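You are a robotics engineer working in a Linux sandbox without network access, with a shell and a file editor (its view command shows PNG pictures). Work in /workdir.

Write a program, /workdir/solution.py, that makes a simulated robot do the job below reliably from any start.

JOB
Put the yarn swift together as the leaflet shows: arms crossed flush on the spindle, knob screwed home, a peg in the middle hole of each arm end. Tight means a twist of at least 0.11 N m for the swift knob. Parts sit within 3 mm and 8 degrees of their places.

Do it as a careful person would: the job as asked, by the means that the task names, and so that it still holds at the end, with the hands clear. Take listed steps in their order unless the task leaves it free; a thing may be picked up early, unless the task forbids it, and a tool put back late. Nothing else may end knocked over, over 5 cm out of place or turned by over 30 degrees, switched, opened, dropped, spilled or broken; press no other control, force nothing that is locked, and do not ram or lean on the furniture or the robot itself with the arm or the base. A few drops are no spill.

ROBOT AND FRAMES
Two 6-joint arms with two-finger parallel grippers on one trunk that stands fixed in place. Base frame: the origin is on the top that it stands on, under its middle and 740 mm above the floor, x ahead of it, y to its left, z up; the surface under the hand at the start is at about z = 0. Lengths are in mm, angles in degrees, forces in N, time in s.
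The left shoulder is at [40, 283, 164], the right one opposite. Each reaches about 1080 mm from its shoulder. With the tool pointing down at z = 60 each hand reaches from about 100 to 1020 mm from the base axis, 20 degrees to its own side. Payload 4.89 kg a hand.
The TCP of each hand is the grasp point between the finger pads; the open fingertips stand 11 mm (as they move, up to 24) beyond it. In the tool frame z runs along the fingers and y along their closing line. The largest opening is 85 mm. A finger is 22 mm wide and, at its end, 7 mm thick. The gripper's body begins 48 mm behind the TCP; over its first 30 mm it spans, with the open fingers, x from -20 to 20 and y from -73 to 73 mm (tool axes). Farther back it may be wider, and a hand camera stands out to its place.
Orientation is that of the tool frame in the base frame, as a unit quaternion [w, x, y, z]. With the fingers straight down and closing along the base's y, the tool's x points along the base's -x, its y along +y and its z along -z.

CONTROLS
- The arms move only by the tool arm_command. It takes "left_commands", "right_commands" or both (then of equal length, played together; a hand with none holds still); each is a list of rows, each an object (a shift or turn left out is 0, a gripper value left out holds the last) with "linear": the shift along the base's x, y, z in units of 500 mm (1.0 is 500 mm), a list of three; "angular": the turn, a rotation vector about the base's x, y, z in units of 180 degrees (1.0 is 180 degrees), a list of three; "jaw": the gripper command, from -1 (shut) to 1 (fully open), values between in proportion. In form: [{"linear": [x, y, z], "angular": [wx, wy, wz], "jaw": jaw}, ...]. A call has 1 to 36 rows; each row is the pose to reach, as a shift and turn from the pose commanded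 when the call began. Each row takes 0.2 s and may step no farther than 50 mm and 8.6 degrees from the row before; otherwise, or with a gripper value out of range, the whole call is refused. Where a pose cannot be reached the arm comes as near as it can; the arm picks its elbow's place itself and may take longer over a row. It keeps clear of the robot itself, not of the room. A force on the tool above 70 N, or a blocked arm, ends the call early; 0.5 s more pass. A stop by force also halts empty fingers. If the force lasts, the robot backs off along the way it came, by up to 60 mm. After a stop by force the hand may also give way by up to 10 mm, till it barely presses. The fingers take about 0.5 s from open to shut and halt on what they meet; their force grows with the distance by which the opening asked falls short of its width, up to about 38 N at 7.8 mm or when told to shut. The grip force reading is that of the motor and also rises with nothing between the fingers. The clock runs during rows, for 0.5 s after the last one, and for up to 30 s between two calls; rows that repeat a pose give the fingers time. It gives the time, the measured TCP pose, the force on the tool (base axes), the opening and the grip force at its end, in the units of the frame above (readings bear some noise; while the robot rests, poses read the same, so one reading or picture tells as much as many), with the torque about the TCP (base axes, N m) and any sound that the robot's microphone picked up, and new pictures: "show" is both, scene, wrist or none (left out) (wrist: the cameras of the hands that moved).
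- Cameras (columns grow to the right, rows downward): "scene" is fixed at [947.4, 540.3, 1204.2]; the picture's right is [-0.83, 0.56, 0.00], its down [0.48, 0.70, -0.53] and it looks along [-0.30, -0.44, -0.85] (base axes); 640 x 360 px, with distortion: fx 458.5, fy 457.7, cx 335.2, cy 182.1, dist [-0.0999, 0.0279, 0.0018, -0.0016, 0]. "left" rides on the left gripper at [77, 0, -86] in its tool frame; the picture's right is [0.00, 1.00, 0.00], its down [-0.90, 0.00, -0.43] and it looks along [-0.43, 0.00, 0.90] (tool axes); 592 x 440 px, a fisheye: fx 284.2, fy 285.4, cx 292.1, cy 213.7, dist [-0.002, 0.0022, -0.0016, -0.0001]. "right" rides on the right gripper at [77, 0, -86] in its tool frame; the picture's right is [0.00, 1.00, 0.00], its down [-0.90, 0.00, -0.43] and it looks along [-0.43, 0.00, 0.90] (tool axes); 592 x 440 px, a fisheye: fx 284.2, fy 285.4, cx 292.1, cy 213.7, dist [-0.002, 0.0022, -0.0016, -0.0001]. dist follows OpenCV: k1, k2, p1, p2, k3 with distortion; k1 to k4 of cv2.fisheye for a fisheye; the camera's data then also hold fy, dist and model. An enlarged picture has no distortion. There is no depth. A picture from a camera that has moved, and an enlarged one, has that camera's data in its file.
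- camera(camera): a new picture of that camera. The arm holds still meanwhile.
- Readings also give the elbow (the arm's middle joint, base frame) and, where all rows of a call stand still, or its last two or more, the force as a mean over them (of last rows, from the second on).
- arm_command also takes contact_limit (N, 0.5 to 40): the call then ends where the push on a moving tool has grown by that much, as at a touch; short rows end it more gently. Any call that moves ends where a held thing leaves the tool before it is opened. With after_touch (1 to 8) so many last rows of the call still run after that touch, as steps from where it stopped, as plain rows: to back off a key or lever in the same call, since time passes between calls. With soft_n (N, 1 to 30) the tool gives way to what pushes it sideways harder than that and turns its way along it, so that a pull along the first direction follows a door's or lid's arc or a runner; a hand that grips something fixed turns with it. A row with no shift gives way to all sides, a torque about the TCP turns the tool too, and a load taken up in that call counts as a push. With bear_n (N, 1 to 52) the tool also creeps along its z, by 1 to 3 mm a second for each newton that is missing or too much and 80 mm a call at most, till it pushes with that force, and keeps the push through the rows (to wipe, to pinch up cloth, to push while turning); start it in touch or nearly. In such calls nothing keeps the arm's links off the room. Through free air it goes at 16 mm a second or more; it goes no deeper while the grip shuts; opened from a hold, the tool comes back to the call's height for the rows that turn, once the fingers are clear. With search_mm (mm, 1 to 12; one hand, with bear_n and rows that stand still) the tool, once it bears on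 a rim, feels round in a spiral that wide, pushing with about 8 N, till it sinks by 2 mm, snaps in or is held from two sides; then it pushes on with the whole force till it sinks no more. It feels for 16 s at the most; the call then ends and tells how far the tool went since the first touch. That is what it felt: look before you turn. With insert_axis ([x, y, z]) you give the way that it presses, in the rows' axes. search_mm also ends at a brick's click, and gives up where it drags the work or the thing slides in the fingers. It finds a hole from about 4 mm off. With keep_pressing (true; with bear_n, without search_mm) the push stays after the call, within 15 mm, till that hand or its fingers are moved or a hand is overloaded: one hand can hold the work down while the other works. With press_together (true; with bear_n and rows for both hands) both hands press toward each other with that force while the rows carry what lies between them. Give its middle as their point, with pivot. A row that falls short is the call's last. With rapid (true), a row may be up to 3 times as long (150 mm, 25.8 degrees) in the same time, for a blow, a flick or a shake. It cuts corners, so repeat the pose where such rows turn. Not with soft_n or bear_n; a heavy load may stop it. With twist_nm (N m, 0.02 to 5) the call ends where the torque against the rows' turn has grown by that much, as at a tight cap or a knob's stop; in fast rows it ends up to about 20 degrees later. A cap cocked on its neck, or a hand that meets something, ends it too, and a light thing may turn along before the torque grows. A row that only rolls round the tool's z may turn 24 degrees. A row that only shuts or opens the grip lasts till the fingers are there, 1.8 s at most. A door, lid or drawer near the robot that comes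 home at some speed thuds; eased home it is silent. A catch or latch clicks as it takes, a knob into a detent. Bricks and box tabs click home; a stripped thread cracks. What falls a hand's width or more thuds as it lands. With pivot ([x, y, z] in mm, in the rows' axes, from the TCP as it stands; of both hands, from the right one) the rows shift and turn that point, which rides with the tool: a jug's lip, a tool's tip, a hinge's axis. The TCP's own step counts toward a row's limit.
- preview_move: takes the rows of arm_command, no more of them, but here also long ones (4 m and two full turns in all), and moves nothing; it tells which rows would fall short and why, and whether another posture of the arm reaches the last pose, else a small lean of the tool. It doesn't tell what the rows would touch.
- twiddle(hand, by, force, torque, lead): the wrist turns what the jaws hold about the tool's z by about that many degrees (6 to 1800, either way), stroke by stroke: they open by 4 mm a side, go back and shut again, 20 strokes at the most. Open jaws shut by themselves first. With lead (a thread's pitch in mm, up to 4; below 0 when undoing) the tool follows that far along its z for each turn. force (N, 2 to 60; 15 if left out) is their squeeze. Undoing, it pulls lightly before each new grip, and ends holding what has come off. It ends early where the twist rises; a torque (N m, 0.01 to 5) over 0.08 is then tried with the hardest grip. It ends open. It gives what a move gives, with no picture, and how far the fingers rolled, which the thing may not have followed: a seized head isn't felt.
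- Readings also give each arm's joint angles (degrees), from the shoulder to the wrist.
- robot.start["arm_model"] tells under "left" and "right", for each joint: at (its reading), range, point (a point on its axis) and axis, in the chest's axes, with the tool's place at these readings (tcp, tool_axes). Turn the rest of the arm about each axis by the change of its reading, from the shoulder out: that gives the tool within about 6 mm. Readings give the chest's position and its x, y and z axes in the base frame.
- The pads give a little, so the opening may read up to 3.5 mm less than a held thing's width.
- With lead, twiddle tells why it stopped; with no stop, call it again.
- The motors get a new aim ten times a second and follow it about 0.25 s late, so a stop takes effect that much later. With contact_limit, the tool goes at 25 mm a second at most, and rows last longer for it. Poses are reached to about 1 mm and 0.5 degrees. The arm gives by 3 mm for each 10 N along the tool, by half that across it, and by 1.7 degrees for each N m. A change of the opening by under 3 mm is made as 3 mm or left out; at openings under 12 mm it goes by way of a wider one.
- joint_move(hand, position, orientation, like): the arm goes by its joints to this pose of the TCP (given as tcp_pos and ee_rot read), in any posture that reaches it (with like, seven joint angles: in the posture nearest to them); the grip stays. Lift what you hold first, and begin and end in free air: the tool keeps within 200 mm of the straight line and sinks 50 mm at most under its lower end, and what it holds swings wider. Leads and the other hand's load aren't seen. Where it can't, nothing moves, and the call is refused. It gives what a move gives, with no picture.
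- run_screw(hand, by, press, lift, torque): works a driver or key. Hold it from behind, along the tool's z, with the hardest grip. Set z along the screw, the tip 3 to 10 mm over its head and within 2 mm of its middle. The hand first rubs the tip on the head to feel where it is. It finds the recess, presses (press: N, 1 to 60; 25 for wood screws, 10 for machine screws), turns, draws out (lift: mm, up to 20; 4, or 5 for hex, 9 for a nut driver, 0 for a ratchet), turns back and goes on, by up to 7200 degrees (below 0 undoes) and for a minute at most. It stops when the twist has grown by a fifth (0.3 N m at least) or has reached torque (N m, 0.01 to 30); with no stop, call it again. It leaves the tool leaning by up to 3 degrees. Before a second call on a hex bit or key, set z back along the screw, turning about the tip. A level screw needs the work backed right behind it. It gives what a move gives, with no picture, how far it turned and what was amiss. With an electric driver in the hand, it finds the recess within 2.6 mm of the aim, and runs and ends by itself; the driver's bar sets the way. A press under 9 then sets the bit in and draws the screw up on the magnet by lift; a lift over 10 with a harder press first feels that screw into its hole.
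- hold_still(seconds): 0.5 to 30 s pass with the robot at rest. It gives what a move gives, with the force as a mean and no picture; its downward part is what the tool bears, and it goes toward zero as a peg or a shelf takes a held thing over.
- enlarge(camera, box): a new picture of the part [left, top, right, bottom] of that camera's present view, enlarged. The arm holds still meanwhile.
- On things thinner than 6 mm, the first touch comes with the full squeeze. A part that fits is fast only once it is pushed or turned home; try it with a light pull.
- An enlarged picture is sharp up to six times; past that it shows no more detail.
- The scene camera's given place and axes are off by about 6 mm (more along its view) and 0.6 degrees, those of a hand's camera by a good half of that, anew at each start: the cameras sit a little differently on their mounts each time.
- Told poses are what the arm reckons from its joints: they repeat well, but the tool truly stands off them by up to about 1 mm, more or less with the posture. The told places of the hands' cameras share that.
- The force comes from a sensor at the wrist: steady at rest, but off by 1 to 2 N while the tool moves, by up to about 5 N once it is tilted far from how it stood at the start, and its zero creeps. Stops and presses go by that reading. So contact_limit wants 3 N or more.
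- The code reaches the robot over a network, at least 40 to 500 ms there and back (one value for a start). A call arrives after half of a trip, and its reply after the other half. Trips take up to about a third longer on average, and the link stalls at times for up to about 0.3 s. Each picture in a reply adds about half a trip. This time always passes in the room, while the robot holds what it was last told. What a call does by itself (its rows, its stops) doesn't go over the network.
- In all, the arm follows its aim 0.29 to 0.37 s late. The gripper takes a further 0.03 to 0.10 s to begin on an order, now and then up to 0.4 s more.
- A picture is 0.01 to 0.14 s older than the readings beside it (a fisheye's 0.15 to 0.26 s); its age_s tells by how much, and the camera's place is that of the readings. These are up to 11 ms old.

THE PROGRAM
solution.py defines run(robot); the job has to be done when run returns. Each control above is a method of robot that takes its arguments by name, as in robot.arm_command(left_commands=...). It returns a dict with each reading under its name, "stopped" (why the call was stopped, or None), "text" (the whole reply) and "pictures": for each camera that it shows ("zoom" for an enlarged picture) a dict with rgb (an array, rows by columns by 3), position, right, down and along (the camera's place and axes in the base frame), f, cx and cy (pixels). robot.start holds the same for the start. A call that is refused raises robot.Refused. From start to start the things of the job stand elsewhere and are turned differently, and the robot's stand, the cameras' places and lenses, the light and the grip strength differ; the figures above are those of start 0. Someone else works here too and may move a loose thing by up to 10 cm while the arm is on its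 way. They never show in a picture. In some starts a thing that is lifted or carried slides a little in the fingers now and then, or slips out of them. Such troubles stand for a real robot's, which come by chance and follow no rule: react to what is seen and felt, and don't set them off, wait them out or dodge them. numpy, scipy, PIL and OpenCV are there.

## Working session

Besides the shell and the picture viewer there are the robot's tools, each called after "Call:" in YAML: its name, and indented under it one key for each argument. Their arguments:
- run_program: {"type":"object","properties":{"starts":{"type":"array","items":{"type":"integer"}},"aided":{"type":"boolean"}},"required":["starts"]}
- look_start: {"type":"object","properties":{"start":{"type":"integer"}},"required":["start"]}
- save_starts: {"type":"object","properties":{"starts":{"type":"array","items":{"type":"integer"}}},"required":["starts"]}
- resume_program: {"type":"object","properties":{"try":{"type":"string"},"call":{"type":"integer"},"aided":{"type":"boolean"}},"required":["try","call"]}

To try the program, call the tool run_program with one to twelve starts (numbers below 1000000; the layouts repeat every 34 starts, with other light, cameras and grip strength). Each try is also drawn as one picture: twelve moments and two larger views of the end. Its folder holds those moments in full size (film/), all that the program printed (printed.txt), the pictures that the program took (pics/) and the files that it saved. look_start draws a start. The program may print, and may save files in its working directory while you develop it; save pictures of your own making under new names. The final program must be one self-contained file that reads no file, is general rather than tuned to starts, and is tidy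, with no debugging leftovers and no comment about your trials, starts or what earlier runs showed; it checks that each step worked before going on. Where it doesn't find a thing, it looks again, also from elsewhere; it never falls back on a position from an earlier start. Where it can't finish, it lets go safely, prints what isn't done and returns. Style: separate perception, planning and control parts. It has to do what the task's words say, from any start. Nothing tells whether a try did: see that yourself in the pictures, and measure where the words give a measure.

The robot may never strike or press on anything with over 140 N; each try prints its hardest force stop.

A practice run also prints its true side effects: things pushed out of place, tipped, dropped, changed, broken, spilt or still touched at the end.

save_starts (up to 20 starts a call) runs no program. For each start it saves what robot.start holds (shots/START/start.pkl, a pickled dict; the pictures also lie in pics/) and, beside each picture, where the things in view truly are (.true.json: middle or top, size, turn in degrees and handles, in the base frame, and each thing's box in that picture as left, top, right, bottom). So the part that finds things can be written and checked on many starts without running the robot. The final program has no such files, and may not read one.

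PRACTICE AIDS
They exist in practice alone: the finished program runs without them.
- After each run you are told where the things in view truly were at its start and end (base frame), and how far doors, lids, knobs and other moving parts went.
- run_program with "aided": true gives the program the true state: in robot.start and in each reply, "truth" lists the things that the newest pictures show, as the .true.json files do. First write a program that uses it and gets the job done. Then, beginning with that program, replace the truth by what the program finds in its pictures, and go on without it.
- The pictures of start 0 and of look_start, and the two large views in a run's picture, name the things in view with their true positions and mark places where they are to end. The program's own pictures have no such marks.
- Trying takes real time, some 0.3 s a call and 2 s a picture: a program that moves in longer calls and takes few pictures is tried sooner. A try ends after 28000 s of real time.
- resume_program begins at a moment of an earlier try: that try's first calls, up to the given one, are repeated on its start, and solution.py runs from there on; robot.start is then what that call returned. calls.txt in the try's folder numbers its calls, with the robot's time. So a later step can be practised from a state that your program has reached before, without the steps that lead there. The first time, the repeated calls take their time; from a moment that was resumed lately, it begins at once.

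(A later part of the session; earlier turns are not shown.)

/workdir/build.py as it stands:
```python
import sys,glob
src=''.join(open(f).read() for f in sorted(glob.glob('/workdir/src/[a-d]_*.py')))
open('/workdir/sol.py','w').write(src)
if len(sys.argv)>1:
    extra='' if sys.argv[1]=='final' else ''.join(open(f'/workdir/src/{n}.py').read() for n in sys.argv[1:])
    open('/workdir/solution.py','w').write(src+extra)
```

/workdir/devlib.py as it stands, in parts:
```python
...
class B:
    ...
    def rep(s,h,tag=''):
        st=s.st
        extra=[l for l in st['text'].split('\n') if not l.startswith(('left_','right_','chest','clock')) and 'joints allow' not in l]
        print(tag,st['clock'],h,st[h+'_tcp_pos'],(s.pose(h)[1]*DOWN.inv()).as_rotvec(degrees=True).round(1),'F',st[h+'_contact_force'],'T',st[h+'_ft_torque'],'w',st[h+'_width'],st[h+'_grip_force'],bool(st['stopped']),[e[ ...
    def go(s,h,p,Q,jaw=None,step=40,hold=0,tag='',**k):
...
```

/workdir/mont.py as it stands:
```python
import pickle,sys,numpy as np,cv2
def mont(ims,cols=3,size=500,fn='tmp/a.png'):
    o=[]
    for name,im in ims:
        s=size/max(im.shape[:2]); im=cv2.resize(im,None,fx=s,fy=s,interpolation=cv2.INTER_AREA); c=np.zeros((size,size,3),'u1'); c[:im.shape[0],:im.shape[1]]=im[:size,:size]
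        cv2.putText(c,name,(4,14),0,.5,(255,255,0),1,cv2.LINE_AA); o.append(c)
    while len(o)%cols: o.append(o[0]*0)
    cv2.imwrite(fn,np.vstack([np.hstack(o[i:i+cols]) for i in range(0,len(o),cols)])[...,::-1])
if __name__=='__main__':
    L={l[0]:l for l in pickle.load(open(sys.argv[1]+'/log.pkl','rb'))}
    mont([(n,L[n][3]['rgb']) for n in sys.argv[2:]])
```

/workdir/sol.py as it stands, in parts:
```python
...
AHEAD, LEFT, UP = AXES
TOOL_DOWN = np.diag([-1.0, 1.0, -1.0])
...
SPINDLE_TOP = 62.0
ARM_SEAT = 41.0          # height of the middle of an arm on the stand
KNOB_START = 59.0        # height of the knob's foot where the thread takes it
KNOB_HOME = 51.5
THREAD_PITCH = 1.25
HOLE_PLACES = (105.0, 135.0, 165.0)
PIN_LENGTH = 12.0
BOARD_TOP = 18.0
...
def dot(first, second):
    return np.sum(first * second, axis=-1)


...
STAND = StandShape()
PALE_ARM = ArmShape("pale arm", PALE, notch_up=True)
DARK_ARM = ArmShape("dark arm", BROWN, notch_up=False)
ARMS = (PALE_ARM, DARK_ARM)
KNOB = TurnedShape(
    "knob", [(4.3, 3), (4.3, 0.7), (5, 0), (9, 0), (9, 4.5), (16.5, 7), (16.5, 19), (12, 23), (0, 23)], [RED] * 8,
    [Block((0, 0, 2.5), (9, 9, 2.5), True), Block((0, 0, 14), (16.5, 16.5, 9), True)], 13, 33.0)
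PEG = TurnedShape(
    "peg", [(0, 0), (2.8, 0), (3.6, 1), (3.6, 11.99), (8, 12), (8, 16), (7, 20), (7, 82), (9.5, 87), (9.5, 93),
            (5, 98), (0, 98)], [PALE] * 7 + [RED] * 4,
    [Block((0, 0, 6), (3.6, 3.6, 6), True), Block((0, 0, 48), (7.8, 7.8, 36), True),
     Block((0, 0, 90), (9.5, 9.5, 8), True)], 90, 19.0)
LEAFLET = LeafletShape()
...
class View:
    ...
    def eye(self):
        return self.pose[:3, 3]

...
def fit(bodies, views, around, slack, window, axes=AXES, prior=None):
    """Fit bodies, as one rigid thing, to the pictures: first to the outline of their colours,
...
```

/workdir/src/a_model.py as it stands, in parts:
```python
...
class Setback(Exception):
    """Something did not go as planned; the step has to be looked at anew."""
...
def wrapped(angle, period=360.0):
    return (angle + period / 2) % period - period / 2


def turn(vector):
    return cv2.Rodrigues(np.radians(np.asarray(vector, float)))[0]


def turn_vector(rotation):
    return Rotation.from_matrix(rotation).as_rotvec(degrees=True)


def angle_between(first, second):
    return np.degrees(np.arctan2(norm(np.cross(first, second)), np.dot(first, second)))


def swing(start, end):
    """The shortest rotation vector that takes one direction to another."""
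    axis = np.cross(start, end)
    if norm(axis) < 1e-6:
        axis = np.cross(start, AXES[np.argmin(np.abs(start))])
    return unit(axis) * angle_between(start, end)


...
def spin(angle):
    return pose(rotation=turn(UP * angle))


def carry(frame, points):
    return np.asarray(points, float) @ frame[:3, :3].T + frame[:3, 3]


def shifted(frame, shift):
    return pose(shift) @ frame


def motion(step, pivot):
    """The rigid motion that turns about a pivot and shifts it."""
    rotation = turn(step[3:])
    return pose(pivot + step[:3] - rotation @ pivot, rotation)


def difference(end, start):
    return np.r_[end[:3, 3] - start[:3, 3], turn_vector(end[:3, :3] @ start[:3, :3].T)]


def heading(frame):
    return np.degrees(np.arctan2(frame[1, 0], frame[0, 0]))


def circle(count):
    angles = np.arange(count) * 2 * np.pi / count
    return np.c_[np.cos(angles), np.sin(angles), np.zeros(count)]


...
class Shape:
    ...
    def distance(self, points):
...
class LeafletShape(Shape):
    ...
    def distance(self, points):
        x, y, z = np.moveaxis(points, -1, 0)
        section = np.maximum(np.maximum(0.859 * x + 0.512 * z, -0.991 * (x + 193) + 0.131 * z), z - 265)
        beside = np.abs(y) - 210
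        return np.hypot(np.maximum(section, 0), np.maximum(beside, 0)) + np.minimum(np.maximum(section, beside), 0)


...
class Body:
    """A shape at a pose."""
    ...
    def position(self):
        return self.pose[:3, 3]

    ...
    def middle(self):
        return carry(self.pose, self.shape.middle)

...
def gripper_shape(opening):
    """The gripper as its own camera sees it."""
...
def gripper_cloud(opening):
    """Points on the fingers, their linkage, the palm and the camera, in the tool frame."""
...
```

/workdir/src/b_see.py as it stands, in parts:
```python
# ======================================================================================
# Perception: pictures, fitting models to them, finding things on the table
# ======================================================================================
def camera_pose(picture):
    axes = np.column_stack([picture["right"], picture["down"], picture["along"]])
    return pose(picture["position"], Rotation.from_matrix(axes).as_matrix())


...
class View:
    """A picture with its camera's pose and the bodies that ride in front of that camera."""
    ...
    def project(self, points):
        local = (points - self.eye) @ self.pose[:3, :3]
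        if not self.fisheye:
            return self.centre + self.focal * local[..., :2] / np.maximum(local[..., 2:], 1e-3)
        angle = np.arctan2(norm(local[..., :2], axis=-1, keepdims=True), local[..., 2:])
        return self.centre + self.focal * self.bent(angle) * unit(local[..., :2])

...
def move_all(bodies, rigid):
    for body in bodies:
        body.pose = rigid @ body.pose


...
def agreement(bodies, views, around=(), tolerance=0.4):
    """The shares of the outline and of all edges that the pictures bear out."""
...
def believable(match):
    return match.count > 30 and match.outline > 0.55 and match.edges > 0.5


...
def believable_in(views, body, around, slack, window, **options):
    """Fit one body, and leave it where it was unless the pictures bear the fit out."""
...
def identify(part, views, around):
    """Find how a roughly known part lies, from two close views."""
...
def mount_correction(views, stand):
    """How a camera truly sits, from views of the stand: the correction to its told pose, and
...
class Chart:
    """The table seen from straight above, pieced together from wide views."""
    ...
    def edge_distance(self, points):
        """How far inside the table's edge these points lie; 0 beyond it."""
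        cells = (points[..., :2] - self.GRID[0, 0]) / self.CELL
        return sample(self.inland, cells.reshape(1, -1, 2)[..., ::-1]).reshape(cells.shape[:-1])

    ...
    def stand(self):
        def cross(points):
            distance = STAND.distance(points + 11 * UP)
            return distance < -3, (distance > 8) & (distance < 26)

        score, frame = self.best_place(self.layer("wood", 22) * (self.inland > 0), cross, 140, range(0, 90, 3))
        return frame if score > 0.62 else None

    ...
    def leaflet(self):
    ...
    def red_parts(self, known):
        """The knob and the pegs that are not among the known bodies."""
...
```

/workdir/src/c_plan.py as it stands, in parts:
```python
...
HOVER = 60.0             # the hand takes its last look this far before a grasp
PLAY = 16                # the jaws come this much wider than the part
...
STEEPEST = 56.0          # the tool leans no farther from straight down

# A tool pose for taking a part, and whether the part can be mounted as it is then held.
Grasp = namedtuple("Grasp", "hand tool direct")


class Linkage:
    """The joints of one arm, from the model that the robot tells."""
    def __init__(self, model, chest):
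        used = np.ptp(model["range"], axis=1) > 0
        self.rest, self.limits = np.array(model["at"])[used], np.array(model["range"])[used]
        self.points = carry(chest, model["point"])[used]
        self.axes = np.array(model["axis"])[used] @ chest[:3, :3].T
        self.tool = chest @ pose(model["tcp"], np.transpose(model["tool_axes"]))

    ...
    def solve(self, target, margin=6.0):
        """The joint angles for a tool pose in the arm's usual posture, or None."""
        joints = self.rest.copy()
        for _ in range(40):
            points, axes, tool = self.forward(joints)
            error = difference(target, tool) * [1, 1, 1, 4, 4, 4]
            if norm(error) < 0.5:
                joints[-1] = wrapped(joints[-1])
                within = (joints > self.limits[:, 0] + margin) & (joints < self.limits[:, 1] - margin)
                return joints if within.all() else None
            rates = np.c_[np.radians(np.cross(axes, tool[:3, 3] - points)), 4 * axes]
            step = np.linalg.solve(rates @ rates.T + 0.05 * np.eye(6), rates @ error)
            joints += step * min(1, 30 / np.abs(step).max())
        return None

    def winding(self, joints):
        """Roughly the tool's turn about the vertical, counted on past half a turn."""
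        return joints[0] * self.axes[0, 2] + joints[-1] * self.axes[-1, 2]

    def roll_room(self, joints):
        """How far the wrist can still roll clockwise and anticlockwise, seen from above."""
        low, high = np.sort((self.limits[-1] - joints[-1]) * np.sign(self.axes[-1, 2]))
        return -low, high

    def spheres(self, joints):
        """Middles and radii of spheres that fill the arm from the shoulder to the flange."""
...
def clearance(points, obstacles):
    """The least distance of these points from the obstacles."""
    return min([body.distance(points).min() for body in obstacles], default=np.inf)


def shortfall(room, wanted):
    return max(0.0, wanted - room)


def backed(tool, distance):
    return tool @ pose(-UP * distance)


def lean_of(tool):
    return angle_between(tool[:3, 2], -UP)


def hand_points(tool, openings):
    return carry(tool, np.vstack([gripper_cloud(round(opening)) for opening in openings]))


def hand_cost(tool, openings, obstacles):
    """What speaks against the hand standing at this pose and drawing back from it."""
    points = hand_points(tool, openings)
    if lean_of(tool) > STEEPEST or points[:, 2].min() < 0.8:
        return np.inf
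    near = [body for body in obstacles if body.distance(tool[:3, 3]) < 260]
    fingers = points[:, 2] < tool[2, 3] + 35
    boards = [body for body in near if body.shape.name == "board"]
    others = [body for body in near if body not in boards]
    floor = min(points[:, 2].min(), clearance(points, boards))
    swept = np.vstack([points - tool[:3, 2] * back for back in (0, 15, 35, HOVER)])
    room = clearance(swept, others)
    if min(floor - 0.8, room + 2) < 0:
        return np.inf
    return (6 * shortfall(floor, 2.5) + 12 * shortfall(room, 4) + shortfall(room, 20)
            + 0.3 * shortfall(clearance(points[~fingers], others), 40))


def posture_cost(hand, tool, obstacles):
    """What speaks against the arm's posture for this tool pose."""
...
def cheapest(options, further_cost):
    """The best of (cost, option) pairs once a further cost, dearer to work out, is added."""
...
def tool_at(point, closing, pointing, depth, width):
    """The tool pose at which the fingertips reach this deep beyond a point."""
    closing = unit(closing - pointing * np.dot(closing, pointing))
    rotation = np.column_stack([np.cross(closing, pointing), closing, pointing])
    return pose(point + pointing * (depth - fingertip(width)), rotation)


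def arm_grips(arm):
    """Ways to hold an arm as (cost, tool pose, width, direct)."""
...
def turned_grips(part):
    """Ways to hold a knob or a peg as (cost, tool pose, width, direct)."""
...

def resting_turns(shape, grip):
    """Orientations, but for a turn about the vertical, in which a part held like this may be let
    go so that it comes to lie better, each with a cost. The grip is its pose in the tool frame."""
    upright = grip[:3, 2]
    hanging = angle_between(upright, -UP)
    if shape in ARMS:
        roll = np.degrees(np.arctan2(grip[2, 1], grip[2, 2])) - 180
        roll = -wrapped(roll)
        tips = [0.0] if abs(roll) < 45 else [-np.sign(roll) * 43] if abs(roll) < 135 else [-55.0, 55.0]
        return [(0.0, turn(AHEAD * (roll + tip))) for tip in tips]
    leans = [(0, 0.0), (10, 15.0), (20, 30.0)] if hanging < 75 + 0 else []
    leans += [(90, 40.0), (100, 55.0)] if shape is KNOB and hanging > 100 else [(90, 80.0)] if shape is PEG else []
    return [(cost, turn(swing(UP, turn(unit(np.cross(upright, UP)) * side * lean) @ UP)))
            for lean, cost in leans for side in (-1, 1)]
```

```bash
cd /workdir && python3 - <<'EOF'
p='src/c_plan.py'; s=open(p).read()
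s=s[:s.index("def resting_turns")]
s=s.replace('''    if lean_of(tool) > STEEPEST or points[:, 2].min() < 0.8:
''','''    if points[:, 2].min() < 0.8:
''').replace('''# A tool pose for taking a part, and whether the part can be mounted as it is then held.
Grasp = namedtuple("Grasp", "hand tool direct")
''','''# A way to take a part: the width that the jaws meet, and whether it can be mounted as it is held.
Grasp = namedtuple("Grasp", "hand tool width direct")


class Seat(namedtuple("Seat", "base offset entry")):
    """Where a part belongs on another body, and how far above that the two first meet."""

    @property
    def pose(self):
        return self.base.pose @ self.offset

    def miss(self, part):
        """How far a part is off this seat: sideways, upward and in tilt."""
        gap = part.position - self.pose[:3, 3]
        return norm(gap[:2]), gap[2], angle_between(part.axis, self.pose[:3, 2])
''')
s+='''def resting_cost(shape, tilt):
    """How far from ready for mounting a part comes to lie if it is let go at this tilt."""
    if shape in ARMS:
        return 0.2 * tilt if tilt < 49 else 70.0 if tilt < 117 else 200.0
    if shape is KNOB:
        return 1.5 * tilt if tilt < 22 else 60 + 2 * abs(tilt - 90) if abs(tilt - 90) < 13 else 200.0
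    return abs(tilt - 90)


def resting_holds(shape, grip, width):
    """Ways to hold a part just over a level top, as (cost, tool pose); its middle is then over the
    origin. The grip is the part's pose in the tool frame."""
    holds = []
    for lean in range(-66, 67, 3):
        tool = pose(rotation=TOOL_DOWN @ turn((AHEAD if shape in ARMS else LEFT) * lean))
        if shape in ARMS:
            along = (tool @ grip)[:3, 0]
            tool = pose(rotation=turn(swing(along, along * [1, 1, 0]))) @ tool
        part = Body(shape, tool @ grip)
        lowest = part.cloud[:, 2].min()
        drop = shortfall(hand_points(tool, (width, width + 10))[:, 2].min() - lowest, 1.2)
        cost = resting_cost(shape, angle_between(part.axis, UP)) + 4 * drop + 0.05 * abs(lean)
        holds.append((cost, shifted(tool, np.r_[-part.middle[:2], drop - lowest])))
    return sorted(holds, key=lambda hold: hold[0])[:3]


def plan_grasp(part, hands, obstacles):
    """The best grasp of a part; hands maps each hand to the cost of choosing it."""
    grips = arm_grips(part) if part.shape in ARMS else turned_grips(part)
    options = []
    for cost, tool, width, direct in grips:
        if lean_of(tool) <= STEEPEST:
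            cost += 0.2 * lean_of(tool) + hand_cost(tool, (width, width + PLAY), obstacles)
            if not direct and cost < np.inf:
                cost += resting_holds(part.shape, inv(tool) @ part.pose, width)[0][0]
            options += [(cost + extra, Grasp(hand, tool, width, direct)) for hand, extra in hands.items()]
    grasp = cheapest(options, lambda grasp: max(posture_cost(grasp.hand, backed(grasp.tool, back), obstacles)
                                                for back in (0, HOVER)))
    if grasp is None:
        raise Setback(f"there is no room to take the {part.shape.name}")
    return grasp


def plan_rest(hand, chart, obstacles):
    """A tool pose for putting the load down on a free patch of the table or of a board."""
    part = hand.load
    boards = [body for body in obstacles if body.shape.name == "board"]
    others = [body for body in obstacles if body not in boards]
    shifts = np.array(list(product(*[range(-270, 271, 30)] * 2, [0])))
    spots = part.middle * [1, 1, 0] + shifts
    options = []
    for (cost, hold), angle in product(resting_holds(part.shape, hand.grip, hand.opening), range(0, 360, 15)):
        tool = spin(angle) @ hold
        outline = spots[:, None] + carry(tool @ hand.grip, part.shape.cloud[::7]) * [1, 1, 0] + UP
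        plan_distance = np.min([body.distance(outline + 8 * UP) for body in boards] + [np.full(outline.shape[:2], 99)], axis=0)
        on_board = (plan_distance < -7.9).mean(axis=1) > (0.75 if part.shape in ARMS else 0.99)
        room = np.min([body.distance(outline + 14 * UP).min(axis=1) for body in others], axis=0)
        room = np.minimum(room, np.where(on_board, 35, plan_distance.min(axis=1) + 12))
        inland = chart.edge_distance(outline).min(axis=1)
        costs = (cost + norm(shifts, axis=1) / 12 + abs(wrapped(heading(tool) - heading(hand.pose))) / 15
                 + np.maximum(0, 65 - room) + 0.5 * np.maximum(0, 110 - inland) * (part.shape not in ARMS))
        for i in np.argsort(np.where((room > 28) & (inland > 25), costs, np.inf))[:8]:
            if room[i] > 28 and inland[i] > 25:
                options.append((costs[i], shifted(tool, spots[i] + UP * BOARD_TOP * on_board[i])))
    openings = (hand.opening, hand.opening + 10)
    tool = cheapest(options, lambda tool: hand_cost(tool, openings, obstacles) + posture_cost(hand, tool, obstacles))
    if tool is None:
        raise Setback(f"there is no room to put the {part.shape.name} down")
    return tool


def free_seats(shape, stand, placed):
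    """The seats that the next part of this shape may take, each with a cost."""
    if shape is PALE_ARM:
        return [(4 * abs(wrapped(angle, 90)), Seat(stand, pose(UP * ARM_SEAT) @ spin(angle), SPINDLE_TOP - ARM_SEAT + 9))
                for angle in range(0, 360, 15)]
    if shape is DARK_ARM:
        across = heading(placed[0].pose) - heading(stand.pose) + 90
        return [(0.0, Seat(stand, pose(UP * ARM_SEAT) @ spin(across + angle), SPINDLE_TOP - ARM_SEAT))
                for angle in (0, 180)]
    if shape is KNOB:
        return [(0.0, Seat(stand, pose(UP * KNOB_START), SPINDLE_TOP - KNOB_START))]
    seats = [Seat(arm, pose((side * HOLE_PLACES[1], 0, 9 - PIN_LENGTH)), PIN_LENGTH)
             for arm in placed[:2] for side in (-1, 1)]
    return [(0.0, seat) for seat in seats if all(seat.miss(body)[0] > 20 for body in placed)]


def plan_mount(hand, seats, obstacles):
    """The seat for the load, turned so that the hand stands well at it."""
    part, options = hand.load, []
    loose = [body for body in obstacles if body.shape not in (STAND, *ARMS) and body.shape.name != "board"]
    for cost, seat in seats:
        if part.shape in ARMS:
            cross = np.vstack([carry(seat.pose @ spin(angle), part.shape.cloud) for angle in (0, 90)])
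            options.append((cost + 30 * shortfall(clearance(cross, loose), 6), seat))
            continue
        for angle in range(0, 360, 10):
            turned = seat._replace(offset=seat.offset @ spin(angle))
            facing = (turned.pose @ inv(hand.grip))[:3, 0]
            awkward = 25 * abs(np.dot(facing, seat.base.pose[:3, 0])) - 0.15 * norm(seat.pose[:3, 3] - part.position)
            options.append((cost + 100 + awkward * (part.shape is PEG), turned))

    def further_cost(seat):
        tool = seat.pose @ inv(hand.grip)
        cost = posture_cost(hand, tool, obstacles)
        if cost < np.inf and part.shape is KNOB:
            cost += hand.linkage.roll_room(hand.linkage.solve(tool))[1] / 4
        if cost < np.inf:
            cost += hand_cost(tool, (hand.opening, hand.opening + 10), obstacles)
        return cost + norm(turn_vector(tool[:3, :3] @ hand.pose[:3, :3].T)) / 30

    seat = cheapest(options, further_cost)
    if seat is None:
        raise Setback(f"the {part.shape.name} cannot be mounted as it is held")
    return seat


def plan_views(target, hands, obstacles):
    """A hand and two tool poses from which its camera sees a point from two sides."""
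    options = [(extra + abs(offset) / 6, (hand, [pose((target[0] + 25, target[1] + offset + side, 205), TOOL_DOWN)
                                                for side in (-55, 55)]))
               for hand, extra in hands.items() for offset in range(-270, 271, 45)]
    views = cheapest(options, lambda option: max(posture_cost(option[0], tool, obstacles) for tool in option[1]))
    if views is None:
        raise Setback("neither hand can look there")
    return views


def line(start, end, stride, degrees=7.0):
    """Poses along the straight way from one pose to another, the first left out."""
    step = difference(end, start)
    count = int(max(norm(step[:3]) / stride, norm(step[3:]) / degrees)) + 1
    return [motion(step * (i + 1) / count, start[:3, 3]) @ start for i in range(count)]


def lean_and_turn(tool):
    lean = swing(-UP, tool[:3, 2])
    return lean, heading(turn(-lean) @ tool[:3, :3] @ TOOL_DOWN)


def route(hand, goal, obstacles, stride):
    """Poses that lead to the goal: up, over and down, no higher than the obstacles make it needful."""
    start, joints = hand.pose, hand.linkage.solve(goal, margin=1.0)
    if joints is None:
        raise Setback("a pose is out of reach")
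    (lean, yaw), (end_lean, end_yaw) = lean_and_turn(start), lean_and_turn(goal)
    about = hand.linkage.winding(joints) - hand.linkage.winding(hand.joints)
    sweep = about + wrapped(end_yaw - yaw - about)
    shift = goal[:3, 3] - start[:3, 3]
    count = int(max(norm(shift) / stride, np.hypot(sweep, norm(end_lean - lean)) / 6.8)) + 1
    over = np.array([pose(start[:3, 3] + shift * f, turn(lean + (end_lean - lean) * f) @ turn(UP * (yaw + sweep * f)) @ TOOL_DOWN)
                     for f in np.linspace(0, 1, 2 * count + 1)])
    cloud = gripper_cloud(round(hand.opening))
    if hand.load:
        cloud = np.vstack([cloud, carry(hand.grip, hand.load.shape.cloud)])
    for level in np.arange(over[:, 2, 3].min(), 330, 10):
        over[:, 2, 3] = np.maximum(over[:, 2, 3], level)
        points = np.vstack([carry(tool, cloud) for tool in over])
        if clearance(points[points[:, 2] < 290], obstacles) > 14 and points[:, 2].min() > 10:
            break
    rise, sink = line(start, over[0], stride), line(over[-1], goal, stride)
    return rise + rise[-1:] * (len(rise) > 1) + list(over[2::2]) + [over[-1]] * (len(sink) > 1) + sink

'''
s=s.replace("return min([body.distance(points).min() for body in obstacles], default=np.inf)","return min([body.distance(points).min(initial=np.inf) for body in obstacles], default=np.inf)")
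open(p,'w').write(s)
EOF
cat > src/d_ctl.py <<'EOF'

# ======================================================================================
# Control: the hands, the skills and the job
# ======================================================================================

GIVE = 0.3               # mm that the arm yields for each N
PARK = (380, 290, 620)   # places of the left hand; those of the right hand mirror them
LOOKOUTS = [[(465, 250, 400), (465, 60, 400)], [(560, 290, 360), (420, 130, 330)]]
RUN_DOWN_TORQUE = 0.07
TIGHT_TORQUE = 0.19
LEAST_TORQUE = 0.135
TRIES = 9


class Hand:
    """One arm with its gripper and camera. All moves are reckoned from the pose that it reads."""

    def __init__(self, robot, side, readings):
        self.robot, self.side, self.readings = robot, side, readings
        chest = pose(readings["chest position"], np.transpose(readings["chest axes"]))
        self.linkage = Linkage(robot.start["arm_model"][side], chest)
        self.lens = robot.start["pictures"][side]
        self.camera_seat = inv(self.pose) @ camera_pose(self.lens)
        self.mount = np.eye(4)
        self.mirror = np.array([1, 1 if side == "left" else -1, 1])
        self.neighbour = None
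        self.load = self.grip = None

    def read(self, name):
        return np.array(self.readings[f"{self.side}_{name}"], float)

    @property
    def pose(self):
        return pose(self.read("tcp_pos"), Rotation.from_quat(np.roll(self.read("ee_rot"), -1)).as_matrix())

    @property
    def joints(self):
        return self.read("joint angles")[self.linkage.used]

    @property
    def opening(self):
        return float(self.read("width"))

    @property
    def force(self):
        return self.read("mean force" if f"{self.side}_mean force" in self.readings else "contact_force")

    @property
    def twist(self):
        return self.read("ft_torque")[2]

    def post(self, place):
        return pose(np.multiply(place, self.mirror), TOOL_DOWN)

    def send(self, poses, opening=None, **guards):
        """Run one call of poses; true if one of the given guards ended it."""
        steps = [difference(frame, self.pose) for frame in poses]
        rows = [{"linear": list(step[:3] / 500), "angular": list(step[3:] / 180)} for step in steps]
        if opening is not None:
            rows = [dict(row, jaw=float(np.clip(opening / 42.5 - 1, -1, 1))) for row in rows]
        before = self.opening
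        reply = self.robot.arm_command(**{f"{self.side}_commands": rows}, **guards)
        self.readings.clear()
        self.readings.update(reply)
        if self.load:
            self.load.pose = self.pose @ self.grip
            if self.opening < min(before, self.load.shape.width) - 6 and self.opening < 10:
                name, self.load = self.load.shape.name, None
                raise Setback(f"the {name} slipped out of the fingers")
        if reply["stopped"] and not guards.keys() & {"contact_limit", "twist_nm"}:
            raise Setback(f"the {self.side} arm was stopped: {reply['stopped']}")
        return bool(reply["stopped"])

    def follow(self, poses, opening=None, **guards):
        """Go through the poses and come to rest at the last; true if a guard stopped the hand."""
        while poses:
            turns = [norm(difference(frame, self.pose)[3:]) for frame in poses[:34]]
            count = next((i for i, angle in enumerate(turns) if angle > 150), len(turns))
            part, poses = poses[:count], poses[count:]
            if self.send(part + part[-1:] * (0 if poses else 2), opening, **guards):
                return True
            gap = difference(part[-1], self.pose)
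            if norm(gap[:3]) > 7 or norm(gap[3:]) > 4:
                raise Setback(f"the {self.side} arm fell short of its aim")
            poses = line(self.pose, poses[0], 45, 8.2) + poses[1:] if poses else []
        return False

    def move(self, tool, stride=20.0, **guards):
        return self.follow(line(self.pose, tool, stride), **guards)

    def set_jaws(self, opening):
        self.send([self.pose] * 3, opening)

    def take(self, part, width, opening=0.0):
        """Shut the jaws on a part of this width."""
        self.set_jaws(opening)
        if not width - 4.5 < self.opening < width + 2.5:
            found = self.opening
            self.set_jaws(max(width, found) + 10)
            raise Setback(f"the jaws shut to {found:.0f} mm on the {part.shape.name}")
        grip = inv(self.pose) @ part.pose
        self.load, self.grip = part, shifted(grip, -LEFT * carry(grip, part.shape.middle)[1] * (part.shape is not PEG))

    def let_go(self):
        self.load = None
        self.set_jaws(self.opening + 11)

    def press(self, travel, force, free):
        """Push straight down in small steps, giving way sideways, till the hand bears this force
        more than in free air or has gone this far; true if it bears the force."""
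        start = self.pose
        for _ in range(int(travel / 2) + 10):
            push, gone = self.force - free, start[2, 3] - self.pose[2, 3]
            if push[2] > force - 0.6 or gone > travel - 0.3:
                break
            down = np.clip(min((force - push[2]) * GIVE * 1.2, travel - gone), 0.5, 3.2)
            aside = 0.1 * np.sign(push[:2]) * np.clip(np.abs(push[:2]) - 0.6, 0, 5)
            self.send([shifted(self.pose, np.r_[aside, -down])] * 3)
        return self.force[2] - free[2] > force - 0.6

    def ease_off(self, free):
        """Lift the hand till it hardly bears on anything."""
        for _ in range(3):
            push = self.force[2] - free[2]
            if push > 1.5:
                self.send([shifted(self.pose, UP * min((push - 0.5) * GIVE, 5))] * 3)

    def turn_about(self, pivot, angle, stride, lead=0.0, **guards):
        """Turn about a vertical line, rising by the lead for each turn; true if a guard stopped it."""
        count = int(abs(angle) / stride) + 1
        return self.follow([motion(np.r_[0, 0, lead * part / 360, 0, 0, part], pivot) @ self.pose
                            for part in np.linspace(0, angle, count + 1)[1:]], **guards)

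    def look(self, target=None, radius=0.0):
        """A wide view, or an enlarged one of the ball of this radius round the target."""
        if target is None:
            picture = self.robot.camera(camera=self.side)["pictures"][self.side]
        else:
            wide = View(self.lens, self.pose @ self.camera_seat @ self.mount)
            half = int(np.clip(np.arctan(radius / norm(target - wide.eye)) * wide.focal[0], 40, 190))
            column, row = np.clip(wide.project(target), half, wide.size - half).astype(int).tolist()
            box = [column - half, row - half, column + half, row + half]
            picture = self.robot.enlarge(camera=self.side, box=box)["pictures"]["zoom"]
        riders = [Body(gripper_shape(self.opening), self.pose)] + ([self.load] if self.load else [])
        return View(picture, camera_pose(picture) @ self.mount, riders)


class Job:
    """The assembly: what is known of the table, and the steps that change it."""

    def __init__(self, robot):
        readings = dict(robot.start)
        self.robot = robot
        self.hands = [Hand(robot, side, readings) for side in ("left", "right")]
        for hand, other in zip(self.hands, self.hands[::-1]):
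            hand.neighbour = other.linkage.spheres(other.linkage.solve(other.post(PARK)))
        self.hand = self.hands[1]
        self.chart = self.stand = self.leaflet = None
        self.placed, self.loose, self.boards = [], [], []

    # ---- what stands on the table --------------------------------------------------

    @property
    def swift(self):
        return [self.stand] + self.placed if self.stand else []

    def things(self, but=None):
        everything = self.swift + self.loose + self.boards + [self.leaflet]
        return [body for body in everything if body not in (None, but, self.hand.load)]

    def hand_choice(self):
        return {hand: 0.0 if hand is self.hand else 8.0 for hand in self.hands}

    def level_swift(self):
        level = pose(self.stand.position * [1, 1, 0]) @ spin(heading(self.stand.pose))
        move_all(self.swift, level @ inv(self.stand.pose))

    def refit_swift(self, views, bodies=None, window=6):
        """Fit the swift, or some bodies of it, anew; the rest goes along. True if it is there."""
        self.level_swift()
        bodies = bodies or self.swift
        before = bodies[0].pose
        match = fit(bodies, views, self.things(), (12, 12, 0.5, 0.15, 0.15, 5), window)
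        rigid = bodies[0].pose @ inv(before)
        if believable(match):
            move_all([body for body in self.swift if body not in bodies], rigid)
        else:
            move_all(bodies, inv(rigid))
        return believable(match)

    def locate_swift(self):
        frame = self.chart.stand()
        if frame is None:
            raise Setback("the stand is not in sight")
        self.stand = self.stand or Body(STAND, frame)
        frame = frame @ spin(90 * round(wrapped(heading(self.stand.pose) - heading(frame)) / 90))
        results = []
        for angle in (0, 90, 180, 270) if self.placed else (0,):
            move_all(self.swift, frame @ spin(angle) @ inv(self.stand.pose))
            match = fit(self.swift, self.chart.views, (), (15, 15, 0.5, 0.1, 0.1, 6), 12)
            results.append((match.outline + 0.03 * (angle == 0), self.stand.pose))
        move_all(self.swift, max(results, key=lambda result: result[0])[1] @ inv(self.stand.pose))
        self.level_swift()

    def survey(self, hand, lookouts):
        """Look over the table from two places and note where everything is."""
        self.employ(hand)
        views = []
        for tool in sorted(map(hand.post, lookouts), key=lambda tool: norm(tool[:3, 3] - hand.pose[:3, 3])):
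            self.travel(tool)
            views.append(hand.look())
        self.chart = Chart(views)
        self.leaflet = self.chart.leaflet() or self.leaflet
        self.boards = self.chart.boards()
        self.locate_swift()
        settled = [body.shape for body in self.placed + [hand.load] if body]
        arms = [arm for arm in (self.chart.arm(shape) for shape in ARMS if shape not in settled) if arm]
        for arm in arms:
            fit([arm], views, self.swift, (15, 15, 12, 0.1, 4, 5), 14, arm.pose[:3, :3])
        self.loose = arms + self.chart.red_parts(self.swift + [self.leaflet] * bool(self.leaflet))

    def calibrate(self, hand):
        """Find how this hand's camera sits, by looking at the stand from several sides."""
        for attempt in range(4):
            hand.mount = np.eye(4)
            try:
                self.survey(hand, LOOKOUTS[attempt % 2])
            except Setback as trouble:
                print(trouble)
                continue
            views = []
            for angle, back, height in ((0, 45, 215), (80, 30, 215), (-80, 30, 215), (0, 0, 125)):
                self.travel(pose(self.stand.position) @ spin(angle) @ pose((back, 0, height), TOOL_DOWN))
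                views.append(hand.look(self.stand.position + 22 * UP, 125))
            mount, spread = mount_correction(views, self.stand)
            if spread < 1.5:
                hand.mount = mount
                return
        raise Setback(f"the {hand.side} camera could not be set by the stand")

    def find(self, shape, attempt):
        """The next part of this shape and the close views that show how it lies."""
        known = [body.position[1] for body in self.loose if body.shape is shape]
        hands = sorted(self.hands, key=lambda hand: -hand.mirror[1] * (known[0] if known else 0) - 120 * (hand is self.hand))
        for hand, lookouts in product(hands, LOOKOUTS[::-1] if attempt % 2 else LOOKOUTS):
            self.survey(hand, lookouts)
            parts = [body for body in self.loose if body.shape is shape]
            for part in sorted(parts, key=lambda body: norm(body.position - self.stand.position)):
                viewer, tools = plan_views(part.middle, self.hand_choice(), self.things())
                self.employ(viewer)
                views = []
                for tool in sorted(tools, key=lambda tool: norm(tool[:3, 3] - viewer.pose[:3, 3])):
                    self.travel(tool)
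                    views.append(viewer.look(part.cloud.mean(axis=0), {KNOB: 36, PEG: 65}.get(shape, 135)))
                if identify(part, views, self.things(but=part)):
                    return part, views
        raise Setback(f"no {shape.name} was found")

    # ---- moving about --------------------------------------------------------------

    def travel(self, tool, opening=None):
        hand = self.hand
        hand.follow(route(hand, tool, self.things(), 25.0 if hand.load else 40.0), opening)

    def employ(self, hand):
        """Make this the working hand; the other waits high up at its own side."""
        if hand is not self.hand:
            self.travel(self.hand.post(PARK))
            self.hand = hand

    # ---- skills --------------------------------------------------------------------

    def track(self, part, window):
        """Look at a part that lies before the hand and note where it is now."""
        view = self.hand.look(part.middle - part.axis * 25 * (part.shape is PEG), 32 if part.shape is KNOB else 58)
        if not believable_in([view], part, self.things(but=part), (10, 10, 0.8, 1.5, 1.5, 4), window):
            raise Setback(f"the {part.shape.name} is no longer where it was")

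    def pick(self, part):
        """Take hold of a part; true if it can be mounted as it is held."""
        grasp = plan_grasp(part, self.hand_choice(), self.things(but=part))
        hold, hand = inv(part.pose) @ grasp.tool, grasp.hand
        self.employ(hand)
        self.travel(backed(grasp.tool, HOVER), grasp.width + PLAY)
        self.track(part, 10)
        tool = part.pose @ hold
        hand.move(backed(tool, HOVER - 12))
        if hand.move(backed(tool, 3), stride=5, contact_limit=7):
            raise Setback(f"the fingers met something on their way to the {part.shape.name}")
        self.track(part, 6)
        hand.move(pose(carry(part.pose, hold[:3, 3]), tool[:3, :3]))
        hand.take(part, grasp.width)
        return grasp.direct

    def lift(self):
        hand = self.hand
        if hand.move(backed(hand.pose, 22), stride=5, contact_limit=14):
            raise Setback(f"the {hand.load.shape.name} is caught")

    def watch_load(self, view):
        """Note how the load sits in the fingers now."""
        hand, part = self.hand, self.hand.load
        axes, around = hand.pose[:3, :3], self.things()
        if not believable_in([view], part, around, (6, 1, 2, 1, 6, 1), 5, axes=axes):
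            pads = carry(hand.pose, UP * 12)
            guesses = [motion(np.r_[axes @ (0, 0, slide), axes[:, 1] * pitch], pads) @ part.pose
                       for pitch, slide in product((0, -12, 12, -25, 25), (0, 8))]
            if not best_guess(part, guesses, [view], around, (12, 1, 8, 1, 15, 1), 14, axes):
                part.pose = hand.pose @ hand.grip
                raise Setback(f"the {part.shape.name} is not seen in the fingers")
        hand.grip = inv(hand.pose) @ part.pose

    def look_at_load(self):
        part = self.hand.load
        radius = {KNOB: 48, PEG: 62}.get(part.shape, 70)
        view = self.hand.look(carry(part.pose, UP * 45 * (part.shape is PEG)), radius)
        self.watch_load(view)
        return view

    def put_down(self):
        """Set the load down on a free patch, turned so that it comes to lie better."""
        hand = self.hand
        tool = plan_rest(hand, self.chart, self.things())
        self.travel(shifted(tool, 16 * UP))
        if not hand.move(shifted(tool, 3 * UP), stride=3, contact_limit=6):
            free = hand.force
            hand.press(3.0, 2.5, free)
        hand.let_go()
        hand.move(backed(hand.pose, 45), stride=6)

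    def align(self, seat, probe):
        """Bring the load to just above its seat, by views that show both."""
        hand, part = self.hand, self.hand.load
        for _ in range(5):
            view = self.look_at_load()
            if not self.refit_swift([view], [seat.base] if part.shape is PEG else None, 8):
                raise Setback("the swift is no longer where it was")
            aim = shifted(seat.pose, UP * (seat.entry + 4.5))
            error = difference(aim, part.pose)
            settled = norm(error[:2]) < 0.6 and abs(error[2]) < 2 and norm(error[3:]) < 0.8
            aim = motion(probe, aim[:3, 3]) @ aim if settled else aim
            if norm(error[:2]) > 2.5:
                hand.move(shifted(aim @ inv(hand.grip), UP * max(0, -error[2])))
            hand.move(aim @ inv(hand.grip), stride=8)
            if settled:
                return

    def drive(self, seat, force, free):
        """Press the load into its seat; true if it went down as far as it should."""
        hand = self.hand
        height = seat.miss(hand.load)[1]
        hand.press(height + (7 if hand.load.shape is PEG else 2), force, free)
        return seat.miss(hand.load)[1] < (3 if hand.load.shape is PEG else 1.5)

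    def insert(self, force):
        """Carry the load to a free seat and press it in. A part that catches is tried again a little aside."""
        hand, shape = self.hand, self.hand.load.shape
        for attempt in range(3):
            self.look_at_load()
            seat = plan_mount(hand, free_seats(shape, self.stand, self.placed), self.things())
            self.travel(shifted(seat.pose, UP * (seat.entry + (28 if shape is DARK_ARM else 18))) @ inv(hand.grip))
            if self.refit_swift([hand.look()], window=14):
                break
            self.survey(hand, LOOKOUTS[attempt % 2])
        for i, aside in enumerate([np.zeros(3)] * 2 + list(0.9 * circle(4)) + list(1.7 * circle(6))):
            self.align(seat, np.r_[aside, 0, 0, (i % 3 - 1) * (i > 1)])
            free = hand.force
            if self.drive(seat, force, free):
                return seat, free
            if hand.move(shifted(hand.pose, UP * (seat.entry + 5 - seat.miss(hand.load)[1])), stride=4, contact_limit=25):
                break
        raise Setback(f"the {shape.name} does not go in")

    def regrip_knob(self, knob, angle, opening):
        """Let go of the knob on the spindle, turn the wrist back and take hold again."""
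        hand = self.hand
        hand.let_go()
        hand.turn_about(knob.position, angle, 7.5)
        self.track(knob, 4)
        hand.move(tool_at(knob.middle, hand.pose[:3, 1], -UP, 5.5, KNOB.width))
        free = hand.force, hand.twist
        hand.take(knob, KNOB.width, opening)
        return free

    def screw_home(self, free):
        """Run the knob down with a light grip, which slips before the thread is harmed; then tighten it."""
        hand, knob = self.hand, self.hand.load
        light, slack = KNOB.width - 2.5, hand.twist
        hand.set_jaws(light)
        for _ in range(11):
            hand.press(1.5, 2.5, free)
            room = hand.linkage.roll_room(hand.joints)[0] - 7
            if hand.turn_about(knob.position, -room, 7.5, THREAD_PITCH, twist_nm=RUN_DOWN_TORQUE):
                break
            if hand.twist - slack > RUN_DOWN_TORQUE:
                break
            free, slack = self.regrip_knob(knob, hand.linkage.roll_room(hand.joints)[1] - 7, light)
        else:
            raise Setback("the knob does not run down the thread")
        free, slack = self.regrip_knob(knob, shortfall(hand.linkage.roll_room(hand.joints)[0], 100), 0.0)
        if knob.position[2] > KNOB_HOME + 2:
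            hand.turn_about(knob.position, hand.linkage.roll_room(hand.joints)[1] - 7, 5.0, THREAD_PITCH)
            raise Setback("the knob binds before it is home")
        hand.press(3.0, 7.0, free)
        reached, best = [], 0.0
        while best < TIGHT_TORQUE and len(reached) < 30 and not (len(reached) > 6 and reached[-6] > LEAST_TORQUE):
            hand.turn_about(knob.position, -2.0, 1.5)
            reached.append(hand.twist - slack)
            best = max(reached)
        hand.ease_off(free)
        if best < LEAST_TORQUE:
            raise Setback("the knob is not tight")

    def seat_under(self, part):
        """The seat that a part has already entered, if any."""
        for _, seat in free_seats(part.shape, self.stand, self.placed):
            aside, above, tilt = seat.miss(part)
            if aside < 4.5 and above < max(seat.entry - 2, 1.5) and tilt < 28:
                angle = heading(inv(seat.pose) @ part.pose)
                if part.shape not in ARMS:
                    return seat._replace(offset=seat.offset @ spin(angle))
                if abs(angle) < (8 if part.shape is PALE_ARM else 90):
                    return seat
        return None

    def accept(self, part, seat, views):
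        """Check in the views that a part sits home; if so it counts as placed from now on."""
        if not self.refit_swift(views, [seat.base] if part.shape is PEG else None):
            return False
        home = shifted(seat.pose, UP * (KNOB_HOME - KNOB_START) * (part.shape is KNOB))
        seated = believable_in(views, part, self.things(but=part), (0.2, 0.2, 4, 2, 2, 5), 5, prior=home)
        gap = difference(part.pose, home)
        if not seated or norm(gap[:2]) > 1.5 or abs(gap[2]) > 1.4 or angle_between(part.axis, UP) > (4 if part.shape is PEG else 2):
            return False
        part.pose = motion(gap * [1, 1, 0, 0, 0, 1], home[:3, 3]) @ home
        self.loose.remove(part) if part in self.loose else None
        self.placed.append(part)
        return True

    def mount(self, shape, attempt):
        """One try at the next part; true if it ends up in its place."""
        part, views = self.find(shape, attempt)
        seat = self.seat_under(part)
        if seat and shape is not KNOB and self.accept(part, seat, views):
            return True
        direct = self.pick(part)
        hand, force = self.hand, {KNOB: 4.0, PEG: min(10.0 + attempt, 15.0)}.get(shape, 7.0)
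        if seat:
            free = hand.force
            if shape is not KNOB:
                hand.move(shifted(seat.pose, UP * seat.miss(part)[1]) @ inv(hand.grip), stride=2)
                self.drive(seat, force, free)
        else:
            self.lift()
            if not direct:
                self.look_at_load()
                self.put_down()
                return False
            seat, free = self.insert(force)
        if shape is KNOB:
            self.screw_home(free)
        hand.ease_off(free)
        hand.let_go()
        hand.move(backed(hand.pose, 25 if shape is PEG else 45), stride=10)
        view = hand.look(carry(part.pose, UP * 45 * (shape is PEG)), {KNOB: 50, PEG: 62}.get(shape, 120))
        if not self.accept(part, seat, [view]):
            raise Setback(f"the {shape.name} does not sit home")
        return True

    def free_hand(self):
        """Get rid of the load without a fall, and draw the hand back."""
        hand = self.hand
        if hand.load and not self.seat_under(hand.load):
            self.put_down()
        if hand.load or hand.opening < 12:
            hand.let_go()
        if hand.pose[2, 3] < 170:
            hand.move(backed(hand.pose, 45), stride=8)

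    # ---- the job -------------------------------------------------------------------

    def place(self, shape):
        for attempt in range(TRIES):
            try:
                if self.mount(shape, attempt):
                    return
            except (Setback, self.robot.Refused) as trouble:
                print(f"{shape.name}: {trouble}")
                self.free_hand()
        raise Setback(f"the {shape.name} could not be put in its place")

    def perform(self):
        for hand in self.hands:
            self.calibrate(hand)
        for shape in ORDER:
            self.place(shape)

    def withdraw(self):
        self.free_hand()
        self.travel(self.hand.post(PARK))


ORDER = [PALE_ARM, DARK_ARM, KNOB, PEG, PEG, PEG, PEG]


def run(robot):
    job = Job(robot)
    for step in (job.perform, job.withdraw):
        try:
            step()
        except (Setback, robot.Refused) as trouble:
            print(trouble)
    missing = [shape.name for shape in ORDER[len(job.placed):]]
    print("Not done: " + ", ".join(missing) if missing else "The swift is put together.")
EOF
sed -i 's/        used = np.ptp(model\["range"\], axis=1) > 0/        self.used = used = np.ptp(model["range"], axis=1) > 0/' src/c_plan.py
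cat > src/hook.py <<'EOF'


# ---- development hook ----
import pickle as _pk, time as _tm, traceback as _tb
_LOG = []; _TR = []; _run = run; _T0 = _tm.time()
def _ps(T): return f'{T[:3,3].round(2)} h{heading(T):.1f} t{swing(UP,T[:3,2])[:2].round(1)}'
class _Rec:
    def __init__(s, r):
        s.r = r; s.start = r.start; s.Refused = r.Refused; _LOG.append(('start', {}, s.pack(r.start)))
    def pack(s, rep):
        rep = dict(rep)
        if rep.get('pictures'):
            rep['pictures'] = {k: dict(p, rgb=cv2.imencode('.png', p['rgb'])[1]) for k, p in rep['pictures'].items()}
        return rep
    def __getattr__(s, name):
        def call(**k):
            try: rep = getattr(s.r, name)(**k)
            except s.Refused as e:
                _LOG.append((name, k, str(e))); _TR.append(f'#{len(_LOG)-1} REFUSED {e}'); raise
            _LOG.append((name, k, s.pack(rep)))
            if name == 'arm_command':
                h = 'left' if 'left_commands' in k else 'right'
                ex = [l[:200] for l in rep['text'].split('\n') if not l.startswith(('left_', 'right_', 'chest', 'clock')) and 'joints allow' not in l and 'as much as was asked' not in l]
                _TR.append(f"#{len(_LOG)-1} t{rep['clock']} {h[0]} n{len(k[h+'_commands'])} {rep[h+'_tcp_pos']} j6={rep[h+'_joint angles'][6]} F{rep.get(h+'_mean force',rep[h+'_contact_force'])} T{rep[h+'_ft_torque']} w{rep[h+'_width']} g{rep[h+'_grip_force']} {ex if ex else ''}")
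            else: _TR.append(f'#{len(_LOG)-1} {name}')
            return rep
        return call
def _trace(owner, name, show=lambda a, r: ''):
    f = owner[name] if isinstance(owner, dict) else getattr(owner, name)
    def g(*a, **k):
        if not isinstance(owner, dict): _TR.append(f'> {name} ' + ' '.join(getattr(getattr(x, 'shape', x), 'name', '') for x in a[1:] if isinstance(x, (Body, Shape))))
        try: r = f(*a, **k)
        except Setback as e:
            _TR.append(f'! {name}: {e}'); raise
        t = show(a, r)
        if t: _TR.append(f'  {name}: {t}')
        return r
    if isinstance(owner, dict): owner[name] = g
    else: setattr(owner, name, g)
_G = globals(); _quiet = [0]
_trace(_G, 'fit', lambda a, m: '' if _quiet[0] else f'{a[0][0].shape.name}x{len(a[0])} {_ps(a[0][0].pose)} o{m.outline:.2f} e{m.edges:.2f} n{m.count}')
_bg = best_guess
def best_guess(body, guesses, views, around, *a):
    _quiet[0] += 1
    try: r = _bg(body, guesses, views, around, *a)
    finally: _quiet[0] -= 1
    m = agreement([body], views, around); _TR.append(f'  best: {body.shape.name} {_ps(body.pose)} o{m.outline:.2f} e{m.edges:.2f} n{m.count}'); return r
_trace(_G, 'mount_correction', lambda a, r: f'{None if r[0] is None else difference(r[0],np.eye(4)).round(2)} spread {r[1]:.2f}')
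_trace(_G, 'plan_grasp', lambda a, r: f'{r.hand.side} {r.tool[:3,3].round(1)} {[np.round(x) for x in lean_and_turn(r.tool)]} direct {r.direct}')
_trace(_G, 'plan_rest', lambda a, r: f'{r[:3,3].round(1)} {[np.round(x) for x in lean_and_turn(r)]}')
_trace(Job, 'survey', lambda a, r: '; '.join(f'{b.shape.name} {b.position.round().astype(int)}' for b in a[0].things()))
_trace(Job, 'watch_load', lambda a, r: _ps(pose(rotation=TOOL_DOWN) @ a[0].hand.grip))
_trace(Job, 'drive', lambda a, r: f'{r} miss {np.round(a[1].miss(a[0].hand.load),2)}')
_trace(Job, 'accept', lambda a, r: f'{r}')
for _n in ('mount', 'pick', 'lift', 'put_down', 'align', 'screw_home', 'regrip_knob', 'free_hand', 'insert'): _trace(Job, _n)
def run(robot):
    try: _run(_Rec(robot) if not hasattr(robot, 'replay') else robot)
    except Exception:
        if hasattr(robot, 'replay'): raise
        print(_tb.format_exc()[-900:])
    finally:
        if not hasattr(robot, 'replay'):
            _pk.dump(_LOG, open('rec.pkl', 'wb')); open('trace.txt', 'w').write('\n'.join(_TR))
            print(f'real {_tm.time()-_T0:.0f}s cpu {_tm.process_time():.0f}s calls {len(_LOG)}')
EOF
python3 build.py hook && cat > t4.py <<'EOF'
from dv import *
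class R: start=pickle.load(open('shots/9/start.pkl','rb'))
j=Job(R); l,r=j.hands
print(l.joints,l.linkage.solve(l.pose),r.joints,r.linkage.solve(r.pose), l.linkage.solve(l.post(PARK)))
lf=Body(LEAFLET,pose((269,-110,0)))
for h in j.hands:
  for p in [(447,-477,44),(480,-477,44),(480,-389,44),(465,-250,400),(380,-290,620),(480,-420,205)]:
    for yaw in (0,):
      T=spin(yaw)@pose((0,0,0),TOOL_DOWN); T[:3,3]=p; t=time.time(); q=h.linkage.solve(T)
      if q is None: print(h.side,p,None); continue
      s=h.linkage.spheres(q); apart=(norm(s[:,None,:3]-h.neighbour[:,:3],axis=2)-s[:,3:]-h.neighbour[:,3]).min()
      print(h.side,p,q,'leaf',(lf.distance(s[:,:3])-s[:,3]).min().round(),'apart',apart.round(),posture_cost(h,T,[lf]).round(),round(time.time()-t,3))
print(len(gripper_cloud(40)))
EOF
python3 t4.py
```

```text
[ 7.3 -2.4 92.1 89.8 90.   7.3] [ 7.32 -2.41 92.13 89.77 89.99  7.33] [ 22.4 -15.5 108.6  93.1  89.9  22.5] [ 22.39 -15.53 108.64  93.12  89.87  22.51] [-0.72 -8.05 53.16 45.12 90.   -0.71]
left (447, -477, 44) None
left (480, -477, 44) None
left (480, -389, 44) [54.1  74.22 14.87 89.13 89.99 54.1 ] leaf -57.0 apart 208.0 267.0 0.005
left (465, -250, 400) None
left (380, -290, 620) None
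left (480, -420, 205) None
right (447, -477, 44) [-28.41   2.39 138.13 140.53  90.01 -28.4 ] leaf -78.0 apart 470.0 349.0 0.004
right (480, -477, 44) [-26.16   6.7  133.25 139.94  90.01 -26.16] leaf -80.0 apart 467.0 355.0 0.004
right (480, -389, 44) [-14.33   6.38 133.62 140.    90.   -14.33] leaf -53.0 apart 455.0 248.0 0.004
right (465, -250, 400) [ 5.01 -9.38 90.77 81.38 90.    5.01] leaf -8.0 apart 451.0 63.0 0.003
right (380, -290, 620) [-0.72 -7.96 52.96 45.   90.   -0.72] leaf -21.0 apart 449.0 118.0 0.003
right (480, -420, 205) [-18.61  -9.41 119.75 110.33  90.   -18.61] leaf -63.0 apart 435.0 287.0 0.004
484
```

```bash
cd /workdir && sed -i 's/^PARK = (380, 290, 620) /PARK = (330, 245, 650) /; s/\[(465, 250, 400), (465, 60, 400)\], \[(560, 290, 360)/[(465, 235, 400), (465, 50, 400)], [(560, 240, 360)/' src/d_ctl.py && python3 build.py hook
```

```text
(no output)
```

Call:
run_program:
  starts: [2]
  aided: true

```text
start 2: the program ran to its end; ended at 1597 s after 964 calls; force stops 0; side effects: none; picture: runs/015_start2/film.png
truly, at the start (base frame, mm): swift stand middle [457.0, -5.0, 31.0], turned -25.0 degrees; pale arm middle [486.0, -290.0, 27.0], turned -179.0 degrees; dark arm middle [488.0, -360.0, 27.0], turned -179.0 degrees; swift peg middle [432.0, 215.0, 55.0], turned 91.0 degrees; swift peg middle [430.0, 295.0, 55.0], turned 91.0 degrees; swift peg middle [507.0, 217.0, 55.0], turned 91.0 degrees; swift peg middle [505.0, 297.0, 55.0], turned 91.0 degrees; swift knob middle [578.0, 326.0, 30.0], turned -17.0 degrees; swift peg board middle [506.0, 257.0, 9.0], turned 91.0 degrees; swift arm board middle [487.0, -325.0, 9.0], turned 91.0 degrees; swift leaflet middle [179.0, -32.0, 133.0], turned 85.0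 degrees
truly, at the end (base frame, mm): swift stand middle [457.0, -9.0, 31.0], turned -25.0 degrees; pale arm middle [457.0, -9.0, 41.0], turned -115.0 degrees; dark arm middle [457.0, -9.0, 41.0], turned 156.0 degrees; swift peg middle [400.0, -130.0, 87.0], turned 96.0 degrees; swift peg middle [335.0, 46.0, 87.0], turned 157.0 degrees; swift peg middle [579.0, -64.0, 87.0], turned 164.0 degrees; swift peg middle [512.0, 112.0, 87.0], turned 67.0 degrees; swift knob middle [457.0, -9.0, 63.0], turned -135.0 degrees
dark arm: the dark arm slipped out of the fingers
dark arm: the dark arm does not go in
dark arm: the dark arm does not go in
The swift is put together.
```

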